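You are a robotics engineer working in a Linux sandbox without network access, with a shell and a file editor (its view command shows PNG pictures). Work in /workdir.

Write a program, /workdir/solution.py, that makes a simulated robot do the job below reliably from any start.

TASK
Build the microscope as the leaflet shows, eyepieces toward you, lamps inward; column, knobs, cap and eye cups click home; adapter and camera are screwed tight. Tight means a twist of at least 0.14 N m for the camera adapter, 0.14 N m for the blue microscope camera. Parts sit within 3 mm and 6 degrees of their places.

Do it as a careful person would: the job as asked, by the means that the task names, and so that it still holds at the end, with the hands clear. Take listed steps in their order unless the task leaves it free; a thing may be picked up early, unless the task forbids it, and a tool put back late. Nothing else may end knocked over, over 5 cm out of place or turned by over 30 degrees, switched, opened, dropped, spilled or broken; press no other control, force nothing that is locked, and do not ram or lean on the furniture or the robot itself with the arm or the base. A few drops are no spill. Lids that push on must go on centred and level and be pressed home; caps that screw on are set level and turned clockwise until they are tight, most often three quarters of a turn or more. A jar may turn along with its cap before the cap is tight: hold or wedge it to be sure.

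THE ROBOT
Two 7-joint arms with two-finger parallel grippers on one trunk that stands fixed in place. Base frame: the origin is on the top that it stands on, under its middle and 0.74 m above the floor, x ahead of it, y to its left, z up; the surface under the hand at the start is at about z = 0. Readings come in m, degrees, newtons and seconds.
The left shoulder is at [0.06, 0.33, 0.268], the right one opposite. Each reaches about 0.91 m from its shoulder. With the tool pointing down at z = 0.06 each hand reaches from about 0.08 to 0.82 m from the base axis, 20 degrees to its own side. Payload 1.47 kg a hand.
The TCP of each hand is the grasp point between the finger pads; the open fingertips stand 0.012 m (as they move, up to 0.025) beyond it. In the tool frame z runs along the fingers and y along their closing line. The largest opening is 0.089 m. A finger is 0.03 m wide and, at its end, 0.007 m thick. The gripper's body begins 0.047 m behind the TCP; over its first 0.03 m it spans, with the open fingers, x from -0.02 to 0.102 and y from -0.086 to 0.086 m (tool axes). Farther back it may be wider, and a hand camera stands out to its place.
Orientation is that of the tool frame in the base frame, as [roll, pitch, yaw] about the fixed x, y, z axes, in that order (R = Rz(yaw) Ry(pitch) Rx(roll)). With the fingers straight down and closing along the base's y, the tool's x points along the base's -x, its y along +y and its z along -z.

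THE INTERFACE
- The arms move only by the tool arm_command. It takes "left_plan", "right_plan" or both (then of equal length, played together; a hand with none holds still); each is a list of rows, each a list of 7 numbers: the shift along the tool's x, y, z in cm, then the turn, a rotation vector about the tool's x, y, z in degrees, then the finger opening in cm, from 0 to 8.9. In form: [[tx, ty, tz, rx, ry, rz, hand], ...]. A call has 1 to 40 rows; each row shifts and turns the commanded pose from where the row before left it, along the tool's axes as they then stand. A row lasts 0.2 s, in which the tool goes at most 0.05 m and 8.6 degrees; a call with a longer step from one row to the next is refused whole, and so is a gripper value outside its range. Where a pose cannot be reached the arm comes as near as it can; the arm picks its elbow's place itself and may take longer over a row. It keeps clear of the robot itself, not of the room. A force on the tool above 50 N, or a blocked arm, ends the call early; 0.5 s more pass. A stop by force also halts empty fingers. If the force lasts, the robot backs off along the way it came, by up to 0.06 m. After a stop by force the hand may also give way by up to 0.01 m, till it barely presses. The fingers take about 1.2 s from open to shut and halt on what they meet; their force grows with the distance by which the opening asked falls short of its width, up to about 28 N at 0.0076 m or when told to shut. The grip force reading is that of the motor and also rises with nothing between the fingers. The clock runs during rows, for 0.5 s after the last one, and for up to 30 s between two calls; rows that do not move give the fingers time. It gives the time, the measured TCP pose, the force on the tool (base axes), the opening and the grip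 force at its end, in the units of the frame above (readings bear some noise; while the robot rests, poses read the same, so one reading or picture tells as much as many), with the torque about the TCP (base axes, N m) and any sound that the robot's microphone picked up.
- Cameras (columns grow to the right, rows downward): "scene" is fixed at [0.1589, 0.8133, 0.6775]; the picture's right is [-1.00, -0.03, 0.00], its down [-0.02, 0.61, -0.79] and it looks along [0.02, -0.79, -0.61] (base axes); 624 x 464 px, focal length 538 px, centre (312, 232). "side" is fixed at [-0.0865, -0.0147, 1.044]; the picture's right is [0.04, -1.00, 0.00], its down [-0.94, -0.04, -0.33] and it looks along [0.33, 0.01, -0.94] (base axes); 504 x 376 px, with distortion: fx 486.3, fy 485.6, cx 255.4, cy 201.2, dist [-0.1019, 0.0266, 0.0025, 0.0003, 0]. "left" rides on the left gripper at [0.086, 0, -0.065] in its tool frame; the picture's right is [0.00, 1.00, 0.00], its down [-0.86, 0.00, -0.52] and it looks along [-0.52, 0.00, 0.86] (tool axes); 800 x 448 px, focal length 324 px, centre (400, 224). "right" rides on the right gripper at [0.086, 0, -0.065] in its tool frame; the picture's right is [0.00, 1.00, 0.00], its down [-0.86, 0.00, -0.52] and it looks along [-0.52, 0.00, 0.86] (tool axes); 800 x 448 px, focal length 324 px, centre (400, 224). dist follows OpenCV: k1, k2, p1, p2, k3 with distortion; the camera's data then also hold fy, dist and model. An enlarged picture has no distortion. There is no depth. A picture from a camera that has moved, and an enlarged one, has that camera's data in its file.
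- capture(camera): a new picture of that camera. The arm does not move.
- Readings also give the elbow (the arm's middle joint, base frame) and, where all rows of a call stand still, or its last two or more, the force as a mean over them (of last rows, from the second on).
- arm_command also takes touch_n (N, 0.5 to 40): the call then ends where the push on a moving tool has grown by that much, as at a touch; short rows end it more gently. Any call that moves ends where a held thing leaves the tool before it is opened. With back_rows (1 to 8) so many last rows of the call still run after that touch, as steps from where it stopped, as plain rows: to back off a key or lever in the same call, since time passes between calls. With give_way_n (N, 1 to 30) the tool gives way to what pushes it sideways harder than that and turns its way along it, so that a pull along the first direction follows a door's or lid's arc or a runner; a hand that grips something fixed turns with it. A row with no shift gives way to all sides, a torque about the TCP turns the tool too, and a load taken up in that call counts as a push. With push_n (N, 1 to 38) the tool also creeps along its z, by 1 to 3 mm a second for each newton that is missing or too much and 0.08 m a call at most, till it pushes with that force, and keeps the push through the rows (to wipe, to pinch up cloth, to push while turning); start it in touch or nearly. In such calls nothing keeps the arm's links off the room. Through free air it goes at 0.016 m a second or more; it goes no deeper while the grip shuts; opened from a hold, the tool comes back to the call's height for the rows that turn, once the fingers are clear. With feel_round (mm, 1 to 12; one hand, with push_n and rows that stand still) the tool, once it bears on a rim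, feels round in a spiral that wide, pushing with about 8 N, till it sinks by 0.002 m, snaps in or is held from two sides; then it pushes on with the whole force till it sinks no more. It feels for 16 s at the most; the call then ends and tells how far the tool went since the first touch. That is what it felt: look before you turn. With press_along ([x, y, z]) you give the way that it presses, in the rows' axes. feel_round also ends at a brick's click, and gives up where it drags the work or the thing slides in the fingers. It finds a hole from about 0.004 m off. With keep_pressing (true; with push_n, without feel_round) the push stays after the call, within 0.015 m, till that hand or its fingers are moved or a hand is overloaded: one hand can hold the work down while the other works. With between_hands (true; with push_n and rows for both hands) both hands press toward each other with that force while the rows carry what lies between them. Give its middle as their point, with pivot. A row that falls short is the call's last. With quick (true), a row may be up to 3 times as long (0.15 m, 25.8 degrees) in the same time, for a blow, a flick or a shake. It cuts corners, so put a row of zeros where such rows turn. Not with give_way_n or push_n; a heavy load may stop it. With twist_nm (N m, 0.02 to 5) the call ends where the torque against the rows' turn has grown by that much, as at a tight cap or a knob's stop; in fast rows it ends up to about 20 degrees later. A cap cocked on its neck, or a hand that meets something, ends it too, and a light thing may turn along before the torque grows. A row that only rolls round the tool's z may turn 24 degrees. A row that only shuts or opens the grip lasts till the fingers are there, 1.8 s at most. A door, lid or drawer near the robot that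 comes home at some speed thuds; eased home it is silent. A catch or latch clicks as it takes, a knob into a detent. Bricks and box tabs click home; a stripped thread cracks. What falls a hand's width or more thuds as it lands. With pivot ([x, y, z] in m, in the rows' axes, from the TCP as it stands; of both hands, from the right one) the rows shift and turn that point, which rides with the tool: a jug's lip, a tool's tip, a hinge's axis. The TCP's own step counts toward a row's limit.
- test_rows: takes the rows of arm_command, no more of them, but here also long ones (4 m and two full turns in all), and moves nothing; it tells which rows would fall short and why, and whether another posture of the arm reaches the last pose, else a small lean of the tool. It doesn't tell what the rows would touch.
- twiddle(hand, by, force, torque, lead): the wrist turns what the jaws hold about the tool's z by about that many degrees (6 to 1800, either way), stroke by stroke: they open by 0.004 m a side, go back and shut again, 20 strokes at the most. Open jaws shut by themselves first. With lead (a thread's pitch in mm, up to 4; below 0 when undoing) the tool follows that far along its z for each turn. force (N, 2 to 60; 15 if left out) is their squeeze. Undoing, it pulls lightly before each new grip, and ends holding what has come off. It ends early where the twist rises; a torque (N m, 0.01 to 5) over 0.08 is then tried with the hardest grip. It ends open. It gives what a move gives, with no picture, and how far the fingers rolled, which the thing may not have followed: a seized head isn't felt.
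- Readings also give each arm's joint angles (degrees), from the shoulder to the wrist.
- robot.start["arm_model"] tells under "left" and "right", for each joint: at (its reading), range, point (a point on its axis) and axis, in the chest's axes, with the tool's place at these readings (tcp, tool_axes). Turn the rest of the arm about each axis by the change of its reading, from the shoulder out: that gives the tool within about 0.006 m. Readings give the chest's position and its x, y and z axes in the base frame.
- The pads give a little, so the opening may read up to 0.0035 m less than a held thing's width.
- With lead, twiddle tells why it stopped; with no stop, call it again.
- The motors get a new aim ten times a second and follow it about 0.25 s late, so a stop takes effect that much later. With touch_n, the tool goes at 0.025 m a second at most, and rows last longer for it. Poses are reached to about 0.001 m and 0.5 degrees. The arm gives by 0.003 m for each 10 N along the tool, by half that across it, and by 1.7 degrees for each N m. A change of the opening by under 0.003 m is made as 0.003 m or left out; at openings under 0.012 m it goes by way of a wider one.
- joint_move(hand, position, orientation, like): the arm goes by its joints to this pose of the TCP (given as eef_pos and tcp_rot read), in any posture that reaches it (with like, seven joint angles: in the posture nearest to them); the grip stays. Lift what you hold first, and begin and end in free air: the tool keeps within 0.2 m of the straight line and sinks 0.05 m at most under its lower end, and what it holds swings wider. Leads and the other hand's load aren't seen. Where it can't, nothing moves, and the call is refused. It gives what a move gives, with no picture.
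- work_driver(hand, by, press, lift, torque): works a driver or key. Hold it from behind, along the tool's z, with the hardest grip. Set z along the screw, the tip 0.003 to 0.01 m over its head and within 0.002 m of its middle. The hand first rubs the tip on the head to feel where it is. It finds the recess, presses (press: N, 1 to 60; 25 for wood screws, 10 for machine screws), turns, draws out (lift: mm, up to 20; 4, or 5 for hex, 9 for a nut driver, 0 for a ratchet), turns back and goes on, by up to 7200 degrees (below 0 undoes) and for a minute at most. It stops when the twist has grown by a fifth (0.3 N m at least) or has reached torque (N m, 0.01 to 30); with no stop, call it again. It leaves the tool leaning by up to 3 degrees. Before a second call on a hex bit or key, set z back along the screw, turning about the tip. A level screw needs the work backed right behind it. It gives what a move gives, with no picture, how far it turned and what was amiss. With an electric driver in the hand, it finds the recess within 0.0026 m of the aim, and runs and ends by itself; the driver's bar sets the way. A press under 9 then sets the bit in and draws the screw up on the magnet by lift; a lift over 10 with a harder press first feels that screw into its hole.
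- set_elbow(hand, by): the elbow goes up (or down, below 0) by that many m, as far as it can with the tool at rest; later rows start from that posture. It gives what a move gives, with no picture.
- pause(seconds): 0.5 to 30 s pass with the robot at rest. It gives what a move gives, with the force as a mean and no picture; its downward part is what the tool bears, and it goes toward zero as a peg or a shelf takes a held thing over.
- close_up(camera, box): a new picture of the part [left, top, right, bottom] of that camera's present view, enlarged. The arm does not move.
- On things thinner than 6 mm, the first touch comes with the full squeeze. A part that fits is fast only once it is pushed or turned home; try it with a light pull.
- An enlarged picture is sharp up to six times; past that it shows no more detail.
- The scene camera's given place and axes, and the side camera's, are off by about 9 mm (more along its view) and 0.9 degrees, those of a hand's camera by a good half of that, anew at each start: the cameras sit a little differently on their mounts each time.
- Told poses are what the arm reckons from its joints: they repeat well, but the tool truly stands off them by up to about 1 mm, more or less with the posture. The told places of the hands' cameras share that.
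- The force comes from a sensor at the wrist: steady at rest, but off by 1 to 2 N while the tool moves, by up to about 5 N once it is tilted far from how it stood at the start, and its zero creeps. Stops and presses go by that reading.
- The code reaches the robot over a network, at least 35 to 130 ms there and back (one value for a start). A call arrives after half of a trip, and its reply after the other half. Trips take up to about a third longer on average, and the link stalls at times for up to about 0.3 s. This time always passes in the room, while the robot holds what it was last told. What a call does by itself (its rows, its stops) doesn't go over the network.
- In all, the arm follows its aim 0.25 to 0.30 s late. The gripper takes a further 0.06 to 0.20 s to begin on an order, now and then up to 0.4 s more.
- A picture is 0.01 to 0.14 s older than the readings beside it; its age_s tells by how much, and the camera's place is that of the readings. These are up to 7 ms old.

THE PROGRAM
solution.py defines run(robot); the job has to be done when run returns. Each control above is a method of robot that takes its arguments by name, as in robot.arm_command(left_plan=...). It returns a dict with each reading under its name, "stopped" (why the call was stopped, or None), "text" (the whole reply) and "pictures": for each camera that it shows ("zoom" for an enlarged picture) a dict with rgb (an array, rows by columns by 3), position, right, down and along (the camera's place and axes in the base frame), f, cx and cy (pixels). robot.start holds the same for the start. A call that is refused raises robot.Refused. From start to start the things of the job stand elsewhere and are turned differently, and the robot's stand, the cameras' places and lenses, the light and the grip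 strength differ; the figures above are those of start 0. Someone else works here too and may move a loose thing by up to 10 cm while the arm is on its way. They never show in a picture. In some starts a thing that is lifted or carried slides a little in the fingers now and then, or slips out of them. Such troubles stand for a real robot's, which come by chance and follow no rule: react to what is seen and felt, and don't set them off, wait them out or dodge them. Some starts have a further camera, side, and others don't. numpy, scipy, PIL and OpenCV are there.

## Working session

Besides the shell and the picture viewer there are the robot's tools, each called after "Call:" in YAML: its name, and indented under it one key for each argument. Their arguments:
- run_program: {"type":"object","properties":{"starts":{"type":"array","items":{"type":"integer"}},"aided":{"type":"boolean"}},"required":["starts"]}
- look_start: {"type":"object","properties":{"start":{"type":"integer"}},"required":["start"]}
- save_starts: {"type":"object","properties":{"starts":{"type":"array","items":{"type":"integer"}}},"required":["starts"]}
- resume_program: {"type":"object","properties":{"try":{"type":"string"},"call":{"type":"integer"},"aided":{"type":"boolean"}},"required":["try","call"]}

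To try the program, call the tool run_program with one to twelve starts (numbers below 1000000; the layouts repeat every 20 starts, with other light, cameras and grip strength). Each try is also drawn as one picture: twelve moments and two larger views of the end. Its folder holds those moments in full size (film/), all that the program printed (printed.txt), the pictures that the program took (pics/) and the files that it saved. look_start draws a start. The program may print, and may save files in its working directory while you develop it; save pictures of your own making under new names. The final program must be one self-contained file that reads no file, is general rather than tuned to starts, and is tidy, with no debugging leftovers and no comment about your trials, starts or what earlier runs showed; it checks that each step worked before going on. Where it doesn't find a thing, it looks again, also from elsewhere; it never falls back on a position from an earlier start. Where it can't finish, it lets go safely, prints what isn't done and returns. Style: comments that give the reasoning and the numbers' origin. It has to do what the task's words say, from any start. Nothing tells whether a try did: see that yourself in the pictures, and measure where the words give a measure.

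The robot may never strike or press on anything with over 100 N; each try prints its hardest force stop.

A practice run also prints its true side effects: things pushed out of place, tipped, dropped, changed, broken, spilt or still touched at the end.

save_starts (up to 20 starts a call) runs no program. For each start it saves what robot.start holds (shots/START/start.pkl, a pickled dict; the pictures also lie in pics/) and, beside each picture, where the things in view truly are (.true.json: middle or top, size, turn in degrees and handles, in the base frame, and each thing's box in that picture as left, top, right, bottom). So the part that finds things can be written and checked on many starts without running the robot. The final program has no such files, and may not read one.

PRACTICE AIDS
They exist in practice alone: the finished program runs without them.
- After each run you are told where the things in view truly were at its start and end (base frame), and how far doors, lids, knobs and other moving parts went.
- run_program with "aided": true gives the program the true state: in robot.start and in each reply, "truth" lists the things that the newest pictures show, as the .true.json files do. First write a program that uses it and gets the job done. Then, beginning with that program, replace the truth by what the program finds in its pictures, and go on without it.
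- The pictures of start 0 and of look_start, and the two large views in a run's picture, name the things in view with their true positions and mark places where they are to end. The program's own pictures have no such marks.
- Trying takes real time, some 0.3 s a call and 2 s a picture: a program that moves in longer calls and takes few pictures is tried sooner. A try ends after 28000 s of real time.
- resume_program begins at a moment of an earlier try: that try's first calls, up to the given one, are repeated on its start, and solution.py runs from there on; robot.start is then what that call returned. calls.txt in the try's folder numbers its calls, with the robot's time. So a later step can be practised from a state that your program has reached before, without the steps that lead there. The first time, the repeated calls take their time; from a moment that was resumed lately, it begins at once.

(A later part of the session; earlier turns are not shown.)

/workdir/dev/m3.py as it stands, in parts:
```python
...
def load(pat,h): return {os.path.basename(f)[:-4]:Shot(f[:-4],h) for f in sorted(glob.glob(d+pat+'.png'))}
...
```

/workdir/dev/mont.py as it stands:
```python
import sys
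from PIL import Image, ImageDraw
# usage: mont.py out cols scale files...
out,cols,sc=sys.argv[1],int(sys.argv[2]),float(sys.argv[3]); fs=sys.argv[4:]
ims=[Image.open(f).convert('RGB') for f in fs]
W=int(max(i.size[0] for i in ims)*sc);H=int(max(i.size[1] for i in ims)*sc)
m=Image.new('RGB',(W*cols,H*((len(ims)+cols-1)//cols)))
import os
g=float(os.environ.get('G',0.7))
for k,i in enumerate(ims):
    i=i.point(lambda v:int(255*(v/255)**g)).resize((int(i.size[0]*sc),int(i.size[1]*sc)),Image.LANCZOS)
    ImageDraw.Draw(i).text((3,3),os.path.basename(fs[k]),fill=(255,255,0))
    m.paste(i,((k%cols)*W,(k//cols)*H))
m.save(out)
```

View /workdir/pics/lfz0.png

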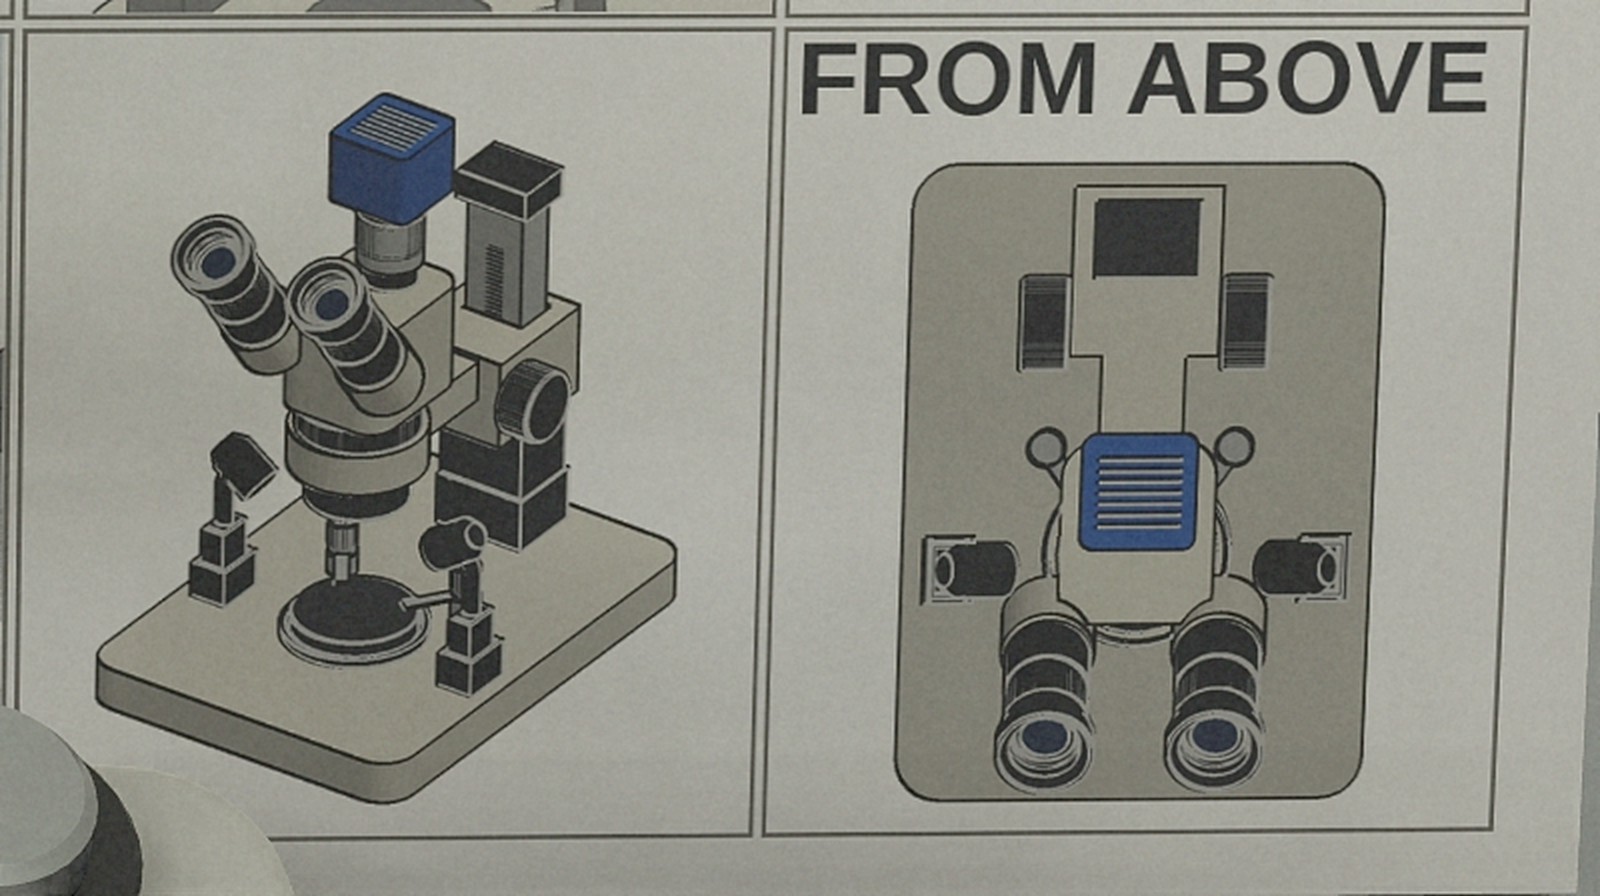

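View /workdir/pics/lfz2.png

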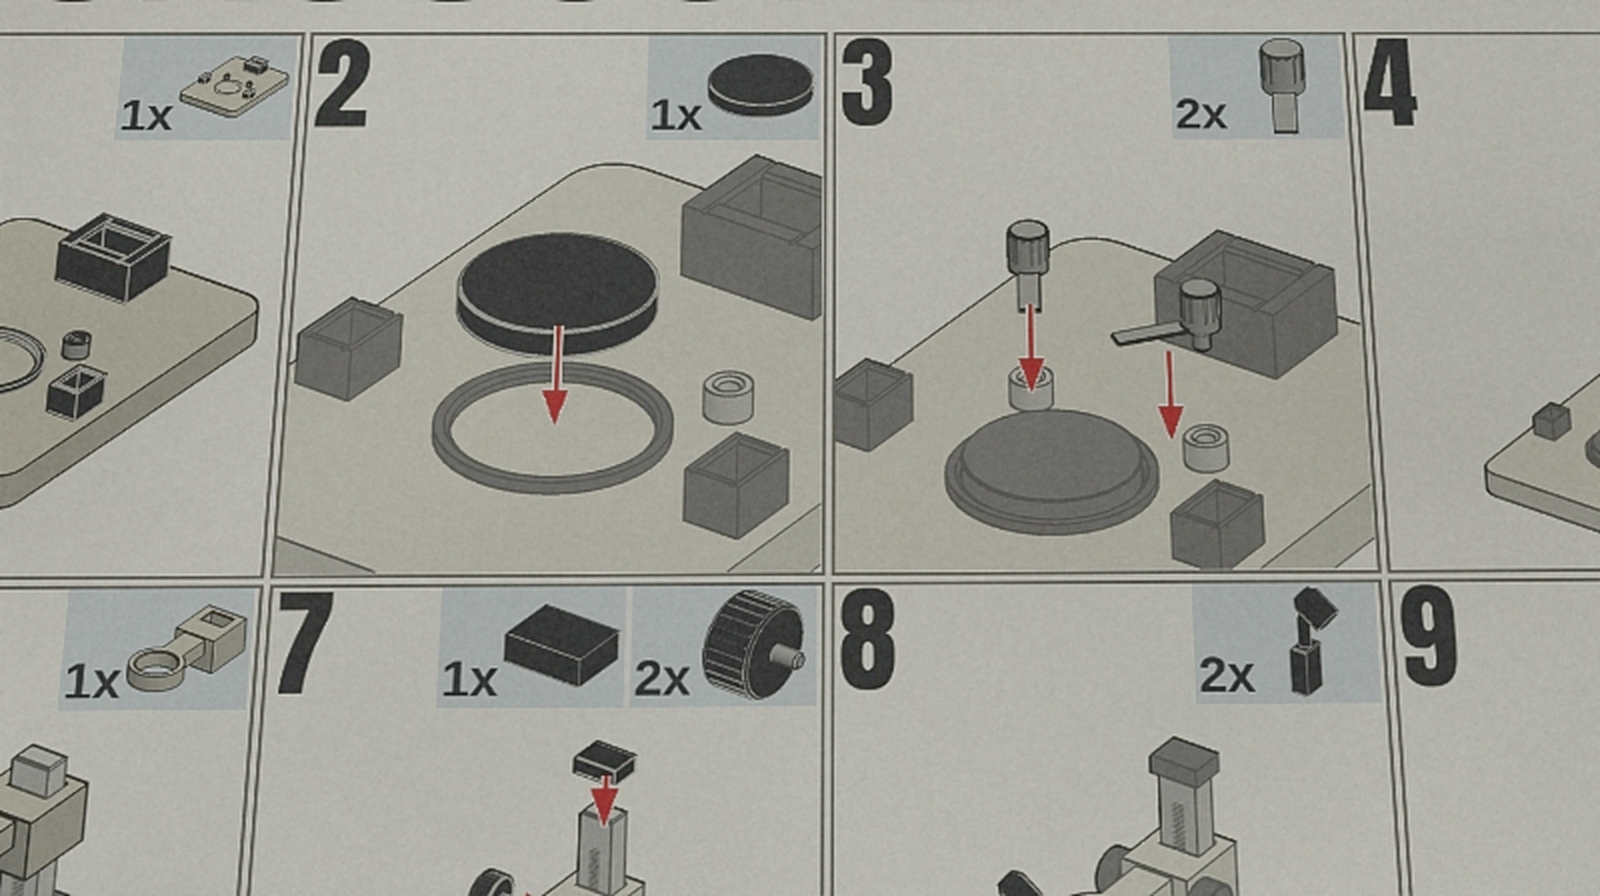

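```bash
cd /workdir; cat dev/m3.py; cat dev/m7.py; cat dev/m8.py; python3 - <<'E'
import pickle,numpy as np
st=pickle.load(open('shots/0/start.pkl','rb'))
print(st.keys())
for h in ('left','right'):
    print(st['arm_model'][h])
print(st['text'][:1500])
E
cat shots/0/pics/000_side.true.json | head -c 2500; tail -20 runs/006_start0/calls.txt | cut -c1-200
```

```text
from meas import *
d='../runs/006_start0/'
def load(pat,h): return {os.path.basename(f)[:-4]:Shot(f[:-4],h) for f in sorted(glob.glob(d+pat+'.png'))}
def base(p):
    z=p['z']; B=[box((-90,140),(-85,85),(-z,0),edges=False),
      box((p['sx']-p['sa'],p['sx']+p['sa']),(-p['sb'],p['sb']),(0,p['sh'])),
      circ(p['ro'],p['rh']),circ(p['ro'],0),circ(p['ri'],0),circ(p['ri'],2.8),cyl(29,(-5,0),edges=False)]
    for s in(1,-1):
        B+=[box((p['lx']-p['la'],p['lx']+p['la']),(s*p['ly']-p['lb'],s*p['ly']+p['lb']),(0,p['lh'])),cyl(7,(0,10),fr((38,s*34,0)))]
    return put(fr((p['X'],p['Y'],z),(p['rx'],p['ry'],p['yaw'])),B)
par=dict(X=260,Y=90,z=24,yaw=0,rx=0,ry=0,sx=113,sa=18.3,sb=23.3,sh=26,ro=34,rh=4,ri=29.3,lx=-6,la=12.25,ly=68,lb=9.25,lh=18)
if __name__=='__main__':
  cal={'left':np.array([-1.184, -1.497, 7.592, 0.324, 0.04, -0.197]),'right':np.zeros(6)}
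  for c,h in(('L','left'),('R','right')):
    S=load(c+'c*',h)
    p,cal=fit(base,par,['X','Y','z','yaw'],[s for k,s in S.items() if '_' not in k],cal,[h],rngs=(10,6,4,2))
    p,cal=fit(base,p,['X','Y','z','yaw','rx','ry'],list(S.values()),cal,[h],rngs=(2,1,.5))
    for i in range(6):
        print(i,end=' ');fit(base,p,['X','Y','z','yaw'],[s for k,s in S.items() if k[2]==str(i)],cal,rngs=(1,.5))
from m6 import *
import sys
def head(p):
    o=[box((p['x0'],p['x1']),(-p['w'],p['w']),(p['z0'],p['z1']),edges=False),rect((p['x0'],p['x1']),(-p['w'],p['w']),p['z0']+1,inset=6)]
    P=fr((p['px'],0,0)); o+=[cyl(p['pr'],(p['z1'],p['pz']),P),cyl(p['sr'],(p['pz'],p['sz']),P)]
    for s in(1,-1):
        F=fr((p['tx'],s*p['ty'],p['tz']),(0,-p['a'],0)); o+=[cyl(p['tr'],(-p['tl'],0),F),circ(p['ti'],0,F),cyl(p['wr'],(-p['wl'],-p['tl']),F)]
    o+=[cyl(p['hr'],(4,p['hz']),fr((p['hx'],0,0)))]
    return put(fr((392,p['Y'],0)),o)
def lamp(p):
    o=[]
    for y in(p['Y'],p['Y']-66):
        H=fr((0,p['hy'],p['hz']),(-p['a'],0,0))
        o+=put(fr((p['X'],y,4)),[box((-p['fa'],p['fa']),(-p['fb'],p['fb']),(0,p['fh'])),cyl(p['sr'],(p['fh'],68)),cyl(p['r'],(-p['l'],-p['c']),H),cyl(p['r'],(-p['c'],0),H,r1=p['r1']),box((-p['ha'],p['ha']),(-p['hb'],p['hb']),(0,p['hh']))])
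    return o
def eye(p):
    o=[]
    for y in(p['Y'],p['Y']-66): o+=put(fr((p['X'],y,0)),[cyl(p['r'],(p['z0'],p['z1'])),cyl(p['r2'],(p['z1'],p['z2'])),circ(p['r3'],p['z3']),cyl(p['hr'],(4,p['z0']))])
    return o
def knob(p):
    o=[]
    for x,y,s in((p['X1'],p['Y1'],1),(p['X2'],p['Y2'],-1)):
        F=fr((x,y,p['Z']),(s*90,0,0)); o+=[cyl(p['r'],(-p['l'],0),F),cyl(p['pr'],(0,p['pl']),F)]
    return o
def adap(p): return put(fr((p['X'],p['Y'],4)),[cyl(p['r'],(0,p['h'])),cyl(p['r2'],(p['h'],p['h2']))])+put(fr((p['X1'],p['Y1'],4)),[cyl(p['br'],(0,p['bh'])),cyl(p['fr'],(p['bh'],p['fh'])),circ(p['ir'],p['fh'])])
def cam(p):
    o=[box((-p['a'],p['a']),(-p['b'],p['b']),(p['z0'],p['z1'])),cyl(p['r'],(0,p['z0']))]
    return put(fr((p['X'],p['Y'],4),(0,0,p['yaw'])),o)
def cup(p):
    o=[]
    for x,y in((p['X'],p['Y']),(p['X1'],p['Y1'])): o+=put(fr((x,y,4)),[cyl(p['r0'],(0,p['z0'])),cyl(p['r'],(p['z0'],p['z1'])),circ(p['ri'],p['z1'])])
    return o
J=dict(head=(head,dict(Y=-178.5,x0=-32,x1=38,w=26,z0=28,z1=78,px=20.5,pr=12,pz=88,sr=8,sz=94.2,tx=-51,ty=29,tz=97,a=35,tr=15.5,tl=24,ti=13,wr=17,wl=48,hr=28,hz=22,hx=0),(0,),['Ls0_0','v09_0']),
 lamp=(lamp,dict(X=272,Y=-150,hy=3,hz=77,a=50,fa=9,fb=6,fh=36,sr=3.5,r=10,l=28,c=6,r1=6,ha=14,hb=11,hh=20),(1,),['Ls0_1','Rs0_1']),
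 eye=(eye,dict(X=198,Y=-148,r=15,z0=24,z1=46,r2=12,z2=53,r3=9,z3=54,hr=17),(2,),['Ls0_2','v08_2']),
 knob=(knob,dict(X1=190,Y1=-75,X2=256,Y2=-65,Z=21,r=17,l=16,pr=2.5,pl=12),(3,),['Ls0_3','v09_3']),
 adap=(adap,dict(X=315,Y=-82.7,r=14,h=26,r2=8,h2=32.3,X1=381,Y1=-56,br=24,bh=42,fr=29,fh=52,ir=20),(4,),['Ls0_4','v08_4']),
 cam=(cam,dict(X=338.4,Y=-262.5,yaw=0,a=20,b=20,z0=8,z1=39,r=14),(5,),['Ls0_5','Rs1_5']),
 cup=(cup,dict(X=209,Y=-273,X1=265.5,Y1=-287.3,r0=16,z0=9,r=18,z1=18,ri=15),(6,),['Ls0_6','v08_6']))
for n in sys.argv[1:]:
    m,p,k,v=J[n]; print(n)
    p,_=fit(m,p,list(p),sel(*k),cal,rngs=(4,3,2,1.2,.7,.4))
    draw([S[x] for x in v],m(p),f'../pics/f_{n}.png',g=.55)
from m6 import *
def ony(sh,u,y):
    d=sh.ray(u); return (sh.cam[:3,3]+d*(y-sh.cam[1,3])/d[1]).round(1)
print('knob hole',ony(S['v06_0'],(490,130),314+27))
T=lambda *a: print(tri(*[(S[a[i]],a[i+1]) for i in range(0,len(a),2)]))
def trays(p): return [rect((p['a0'],p['a1']),(p['b0'],p['b1']),4,inset=12),rect((p['c0'],p['c1']),(p['d0'],p['d1']),4,inset=12)]
p=dict(a0=165,a1=436,b0=197,b1=431,c0=165,c1=436,d0=-320,d1=-17)
fit(trays,p,list(p),[S[k] for k in('v04','v05','v06','v07','v08','v09')],cal,rngs=(8,5,3,2,1))
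def loose(p):
    return put(fr((p['X'],p['Y'],4),(0,0,p['yaw'])),[box((-p['a'],p['a']),(-p['b'],p['b']),(0,p['h'])),rect((-p['i'],p['i']),(-p['j'],p['j']),p['h'])])+put(fr((p['X1'],p['Y1'],4),(0,0,p['yaw1'])),[box((-p['a1'],p['a1']),(-p['b1'],p['b1']),(0,p['h1']))])+put(fr((p['X2'],p['Y2'],4)),[cyl(p['r'],(0,p['h2']))])
p=dict(X=272,Y=239,yaw=-1,a=17,b=22,h=42,i=11.5,j=16.5,X1=348,Y1=223,yaw1=7,a1=14,b1=19,h1=14,X2=199,Y2=269,r=29,h2=10)
p,_=fit(loose,p,list(p),sell(4)+[S[k] for k in('v04','v05','v06','Ls1')],cal,rngs=(2,1,.6))
def head(p):
    o=[box((p['x0'],p['x1']),(-p['w'],p['w']),(p['z0'],p['z1']))]
    return put(fr((392,-178,0)),o)
p=dict(x0=-30,x1=37,w=27,z0=30,z1=80)
p,_=fit(head,p,list(p),sel(0),cal,rngs=(4,3,2,1))
draw([S[k] for k in('Ls0_0','v08_0','Rs0_0','v09_0')],head(p),'../pics/m1.png',sc=.8)
dict_keys(['stopped', 'text', 'clock', 'left_eef_pos', 'left_tcp_rot', 'left_contact_force', 'left_moment', 'left_gripper_width', 'left_finger_force', 'left_joint angles', 'left_elbow', 'right_eef_pos', 'right_tcp_rot', 'right_contact_force', 'right_moment', 'right_gripper_width', 'right_finger_force', 'right_joint angles', 'right_elbow', 'chest position', 'chest axes', 'pictures', 'arm_model'])
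{'at': [31.56, -6.31, 10.14, 106.06, 1.12, 80.12, -138.55], 'range': [[-175.0, 175.0], [-116.0, 118.0], [-175.0, 175.0], [-3.0, 181.0], [-175.0, 175.0], [-95.0, 178.0], [-175.0, 175.0]], 'point': [[0.06, 0.33, 0.0], [0.06, 0.33, 0.0], [0.0326, 0.3469, 0.2913], [0.0715, 0.3121, 0.2969], [0.3334, 0.0789, 0.3147], [0.3334, 0.0789, 0.3147], [0.3904, 0.0285, 0.2178]], 'axis': [[0.0, 0.0, -1.0], [0.5233, 0.8521, 0.0], [0.0937, -0.0575, -0.9939], [0.6642, 0.7473, 0.0193], [-0.7386, 0.6521, 0.171], [0.6618, 0.7496, 0.0002], [-0.0006, 0.0003, 1.0]], 'slides': [False, False, False, False, False, False, False], 'tcp': [0.3905, 0.0285, 0.068], 'tool_axes': [[-1.0, -0.0001, -0.0006], [-0.0001, 1.0, -0.0003], [0.0006, -0.0003, -1.0]]}
{'at': [-50.35, -36.81, 40.08, 130.21, 23.23, 80.45, 159.55], 'range': [[-175.0, 175.0], [-116.0, 118.0], [-175.0, 175.0], [-3.0, 181.0], [-175.0, 175.0], [-95.0, 178.0], [-175.0, 175.0]], 'point': [[0.06, -0.33, 0.0], [0.06, -0.33, 0.0], [-0.052, -0.1948, 0.2346], [-0.0055, -0.198, 0.2587], [0.3327, -0.2917, 0.2719], [0.3327, -0.2917, 0.2719], [0.4039, -0.3179, 0.1748]], 'axis': [[0.0, 0.0, 1.0], [0.77, 0.6381, 0.0], [-0.3823, 0.4614, 0.8006], [0.2602, 0.8851, -0.3858], [0.9239, -0.3443, -0.1668], [0.3497, 0.9369, 0.0034], [0.0003, 0.0035, -1.0]], 'slides': [False, False, False, False, False, False, False], 'tcp': [0.404, -0.3174, 0.025], 'tool_axes': [[-1.0, 0.0002, -0.0003], [0.0002, 1.0, 0.0035], [0.0003, 0.0035, -1.0]]}
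clock: 0.0
left_eef_pos: [0.3907, 0.0286, 0.3361]
left_tcp_rot: [180.0, 0.0, -180.0]
left_contact_force: [0.0, 0.0, 0.0]
left_moment: [0.0, 0.0, 0.0]
left_gripper_width: 0.0889
left_finger_force: 0.1
left_joint angles: [31.6, -6.3, 10.1, 106.1, 1.1, 80.1, -138.6]
left_elbow: [0.071, 0.312, 0.565]
right_eef_pos: [0.4039, -0.3173, 0.2931]
right_tcp_rot: [179.8, 0.0, -180.0]
right_contact_force: [0.0, 0.0, 0.0]
right_moment: [0.0, 0.0, 0.0]
right_gripper_width: 0.0889
right_finger_force: 0.1
right_joint angles: [-50.4, -36.8, 40.1, 130.2, 23.2, 80.5, 159.5]
right_elbow: [-0.0051, -0.198, 0.527]
chest position: [-0.0, -0.0001, 0.2681]
chest axes: [[1.0, 0.0, 0.0], [0.0, 1.0, 0.0], [0.0, 0.0, 1.0]]
{"time_s": 0.0, "things": [{"name": "stage plate", "centre": [0.199, 0.269, 0.009], "size": [0.058, 0.058, 0.01], "yaw": -99.0, "tilt": 0, "foot_top_z": [0.004, 0.014], "box": [123, 216, 150, 242]}, {"name": "stage clip", "centre": [0.203, 0.335, 0.019], "size": [0.013, 0.036, 0.025], "yaw": -90.0, "tilt": 0, "foot_top_z": [0.006, 0.031], "box": [103, 216, 111, 233]}, {"name": "stage clip", "centre": [0.203, 0.39, 0.019], "size": [0.013, 0.036, 0.025], "yaw": -90.0, "tilt": 0, "foot_top_z": [0.006, 0.031], "box": [79, 215, 87, 232]}, {"name": "spot lamp", "centre": [0.272, -0.158, 0.045], "size": [0.031, 0.02, 0.082], "yaw": -90.0, "tilt": 1, "foot_top_z": [0.004, 0.086], "box": [323, 192, 341, 209]}, {"name": "spot lamp", "centre": [0.272, -0.224, 0.045], "size": [0.031, 0.02, 0.082], "yaw": -90.0, "tilt": 1, "foot_top_z": [0.004, 0.086], "box": [352, 193, 372, 210]}, {"name": "height spacer", "centre": [0.272, 0.239, 0.025], "size": [0.044, 0.034, 0.042], "yaw": -91.0, "tilt": 0, "foot_top_z": [0.004, 0.046], "box": [140, 186, 165, 208]}, {"name": "focus arm", "centre": [0.34, 0.314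, 0.026], "size": [0.064, 0.164, 0.044], "yaw": -90.0, "tilt": 0, "foot_top_z": [0.004, 0.048], "box": [104, 132, 142, 201]}, {"name": "objective lens", "centre": [0.381, -0.056, 0.03], "size": [0.058, 0.058, 0.052], "yaw": -87.0, "tilt": 0, "foot_top_z": [0.004, 0.056], "box": [272, 141, 299, 171]}, {"name": "microscope head", "centre": [0.379, -0.178, 0.056], "size": [0.096, 0.102, 0.101], "yaw": -90.0, "tilt": 0, "foot_top_z": [0.006, 0.107], "box": [319, 131, 365, 172]}, {"name": "eyepiece", "centre": [0.198, -0.148, 0.03], "size": [0.03, 0.03, 0.049], "yaw": -90.0, "tilt": 0, "foot_top_z": [0.005, 0.054], "box": [318, 227, 334, 243]}, {"name": "eyepiece", "centre": [0.198, -0.214, 0.03], "size": [0.03, 0.03, 0.049], "yaw": -90.0, "tilt": 0, "foot_top_z": [0.005, 0.054], "box": [349, 229, 365, 245]}, {"name": "microscope column", "centre": [0.37, 0.402, 0.093], "size": [0.03, 0.02, 0.178], "yaw": -90.0, "tilt": 0, "foot_top_z": [0.004, 0.182], "box": [59, 121, 97, 160]}, {"name": "focus knob", "centre": [0.19, -0.075, 0.021], "size": [0.034, 0.034, 0.028], "yaw": 0.0, "tilt": 90, "foot_top_z": [0.001, 0.041], "box": [284, 231, 298, 248]}, {"name": "focus knob", "centre": [0.256, -0.065, 0.021], "size": [0.034, 0.034, 0.028], "yaw": 0.0, "tilt": 90, "foot_top_z": [0.001, 0.041], "box": [281, 203, 294, 218]}, {"name": "column cap", "centre": [0.348, 0.223, 0.011], "size": [0114 120.4 s arm_command
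115 120.5 s capture
116 120.8 s close_up
117 121.2 s close_up
118 121.7 s close_up
119 122.1 s close_up
120 122.8 s close_up
121 123.2 s close_up
122 123.6 s close_up
123 125.8 s arm_command
124 127.9 s arm_command
125 129.8 s arm_command
126 129.9 s capture
127 130.3 s close_up
128 130.7 s close_up
129 131.2 s close_up
130 131.6 s close_up
131 132.1 s close_up
132 132.6 s close_up
133 133.0 s close_up
```

```bash
cd /workdir; G=0.7 python3 dev/mont.py pics/a.png 4 0.62 $(for i in 1 2 3 4 5 6 7 8 9 10 11 12; do echo shots/$i/pics/000_scene.png; done)
```

```text
(no output)
```

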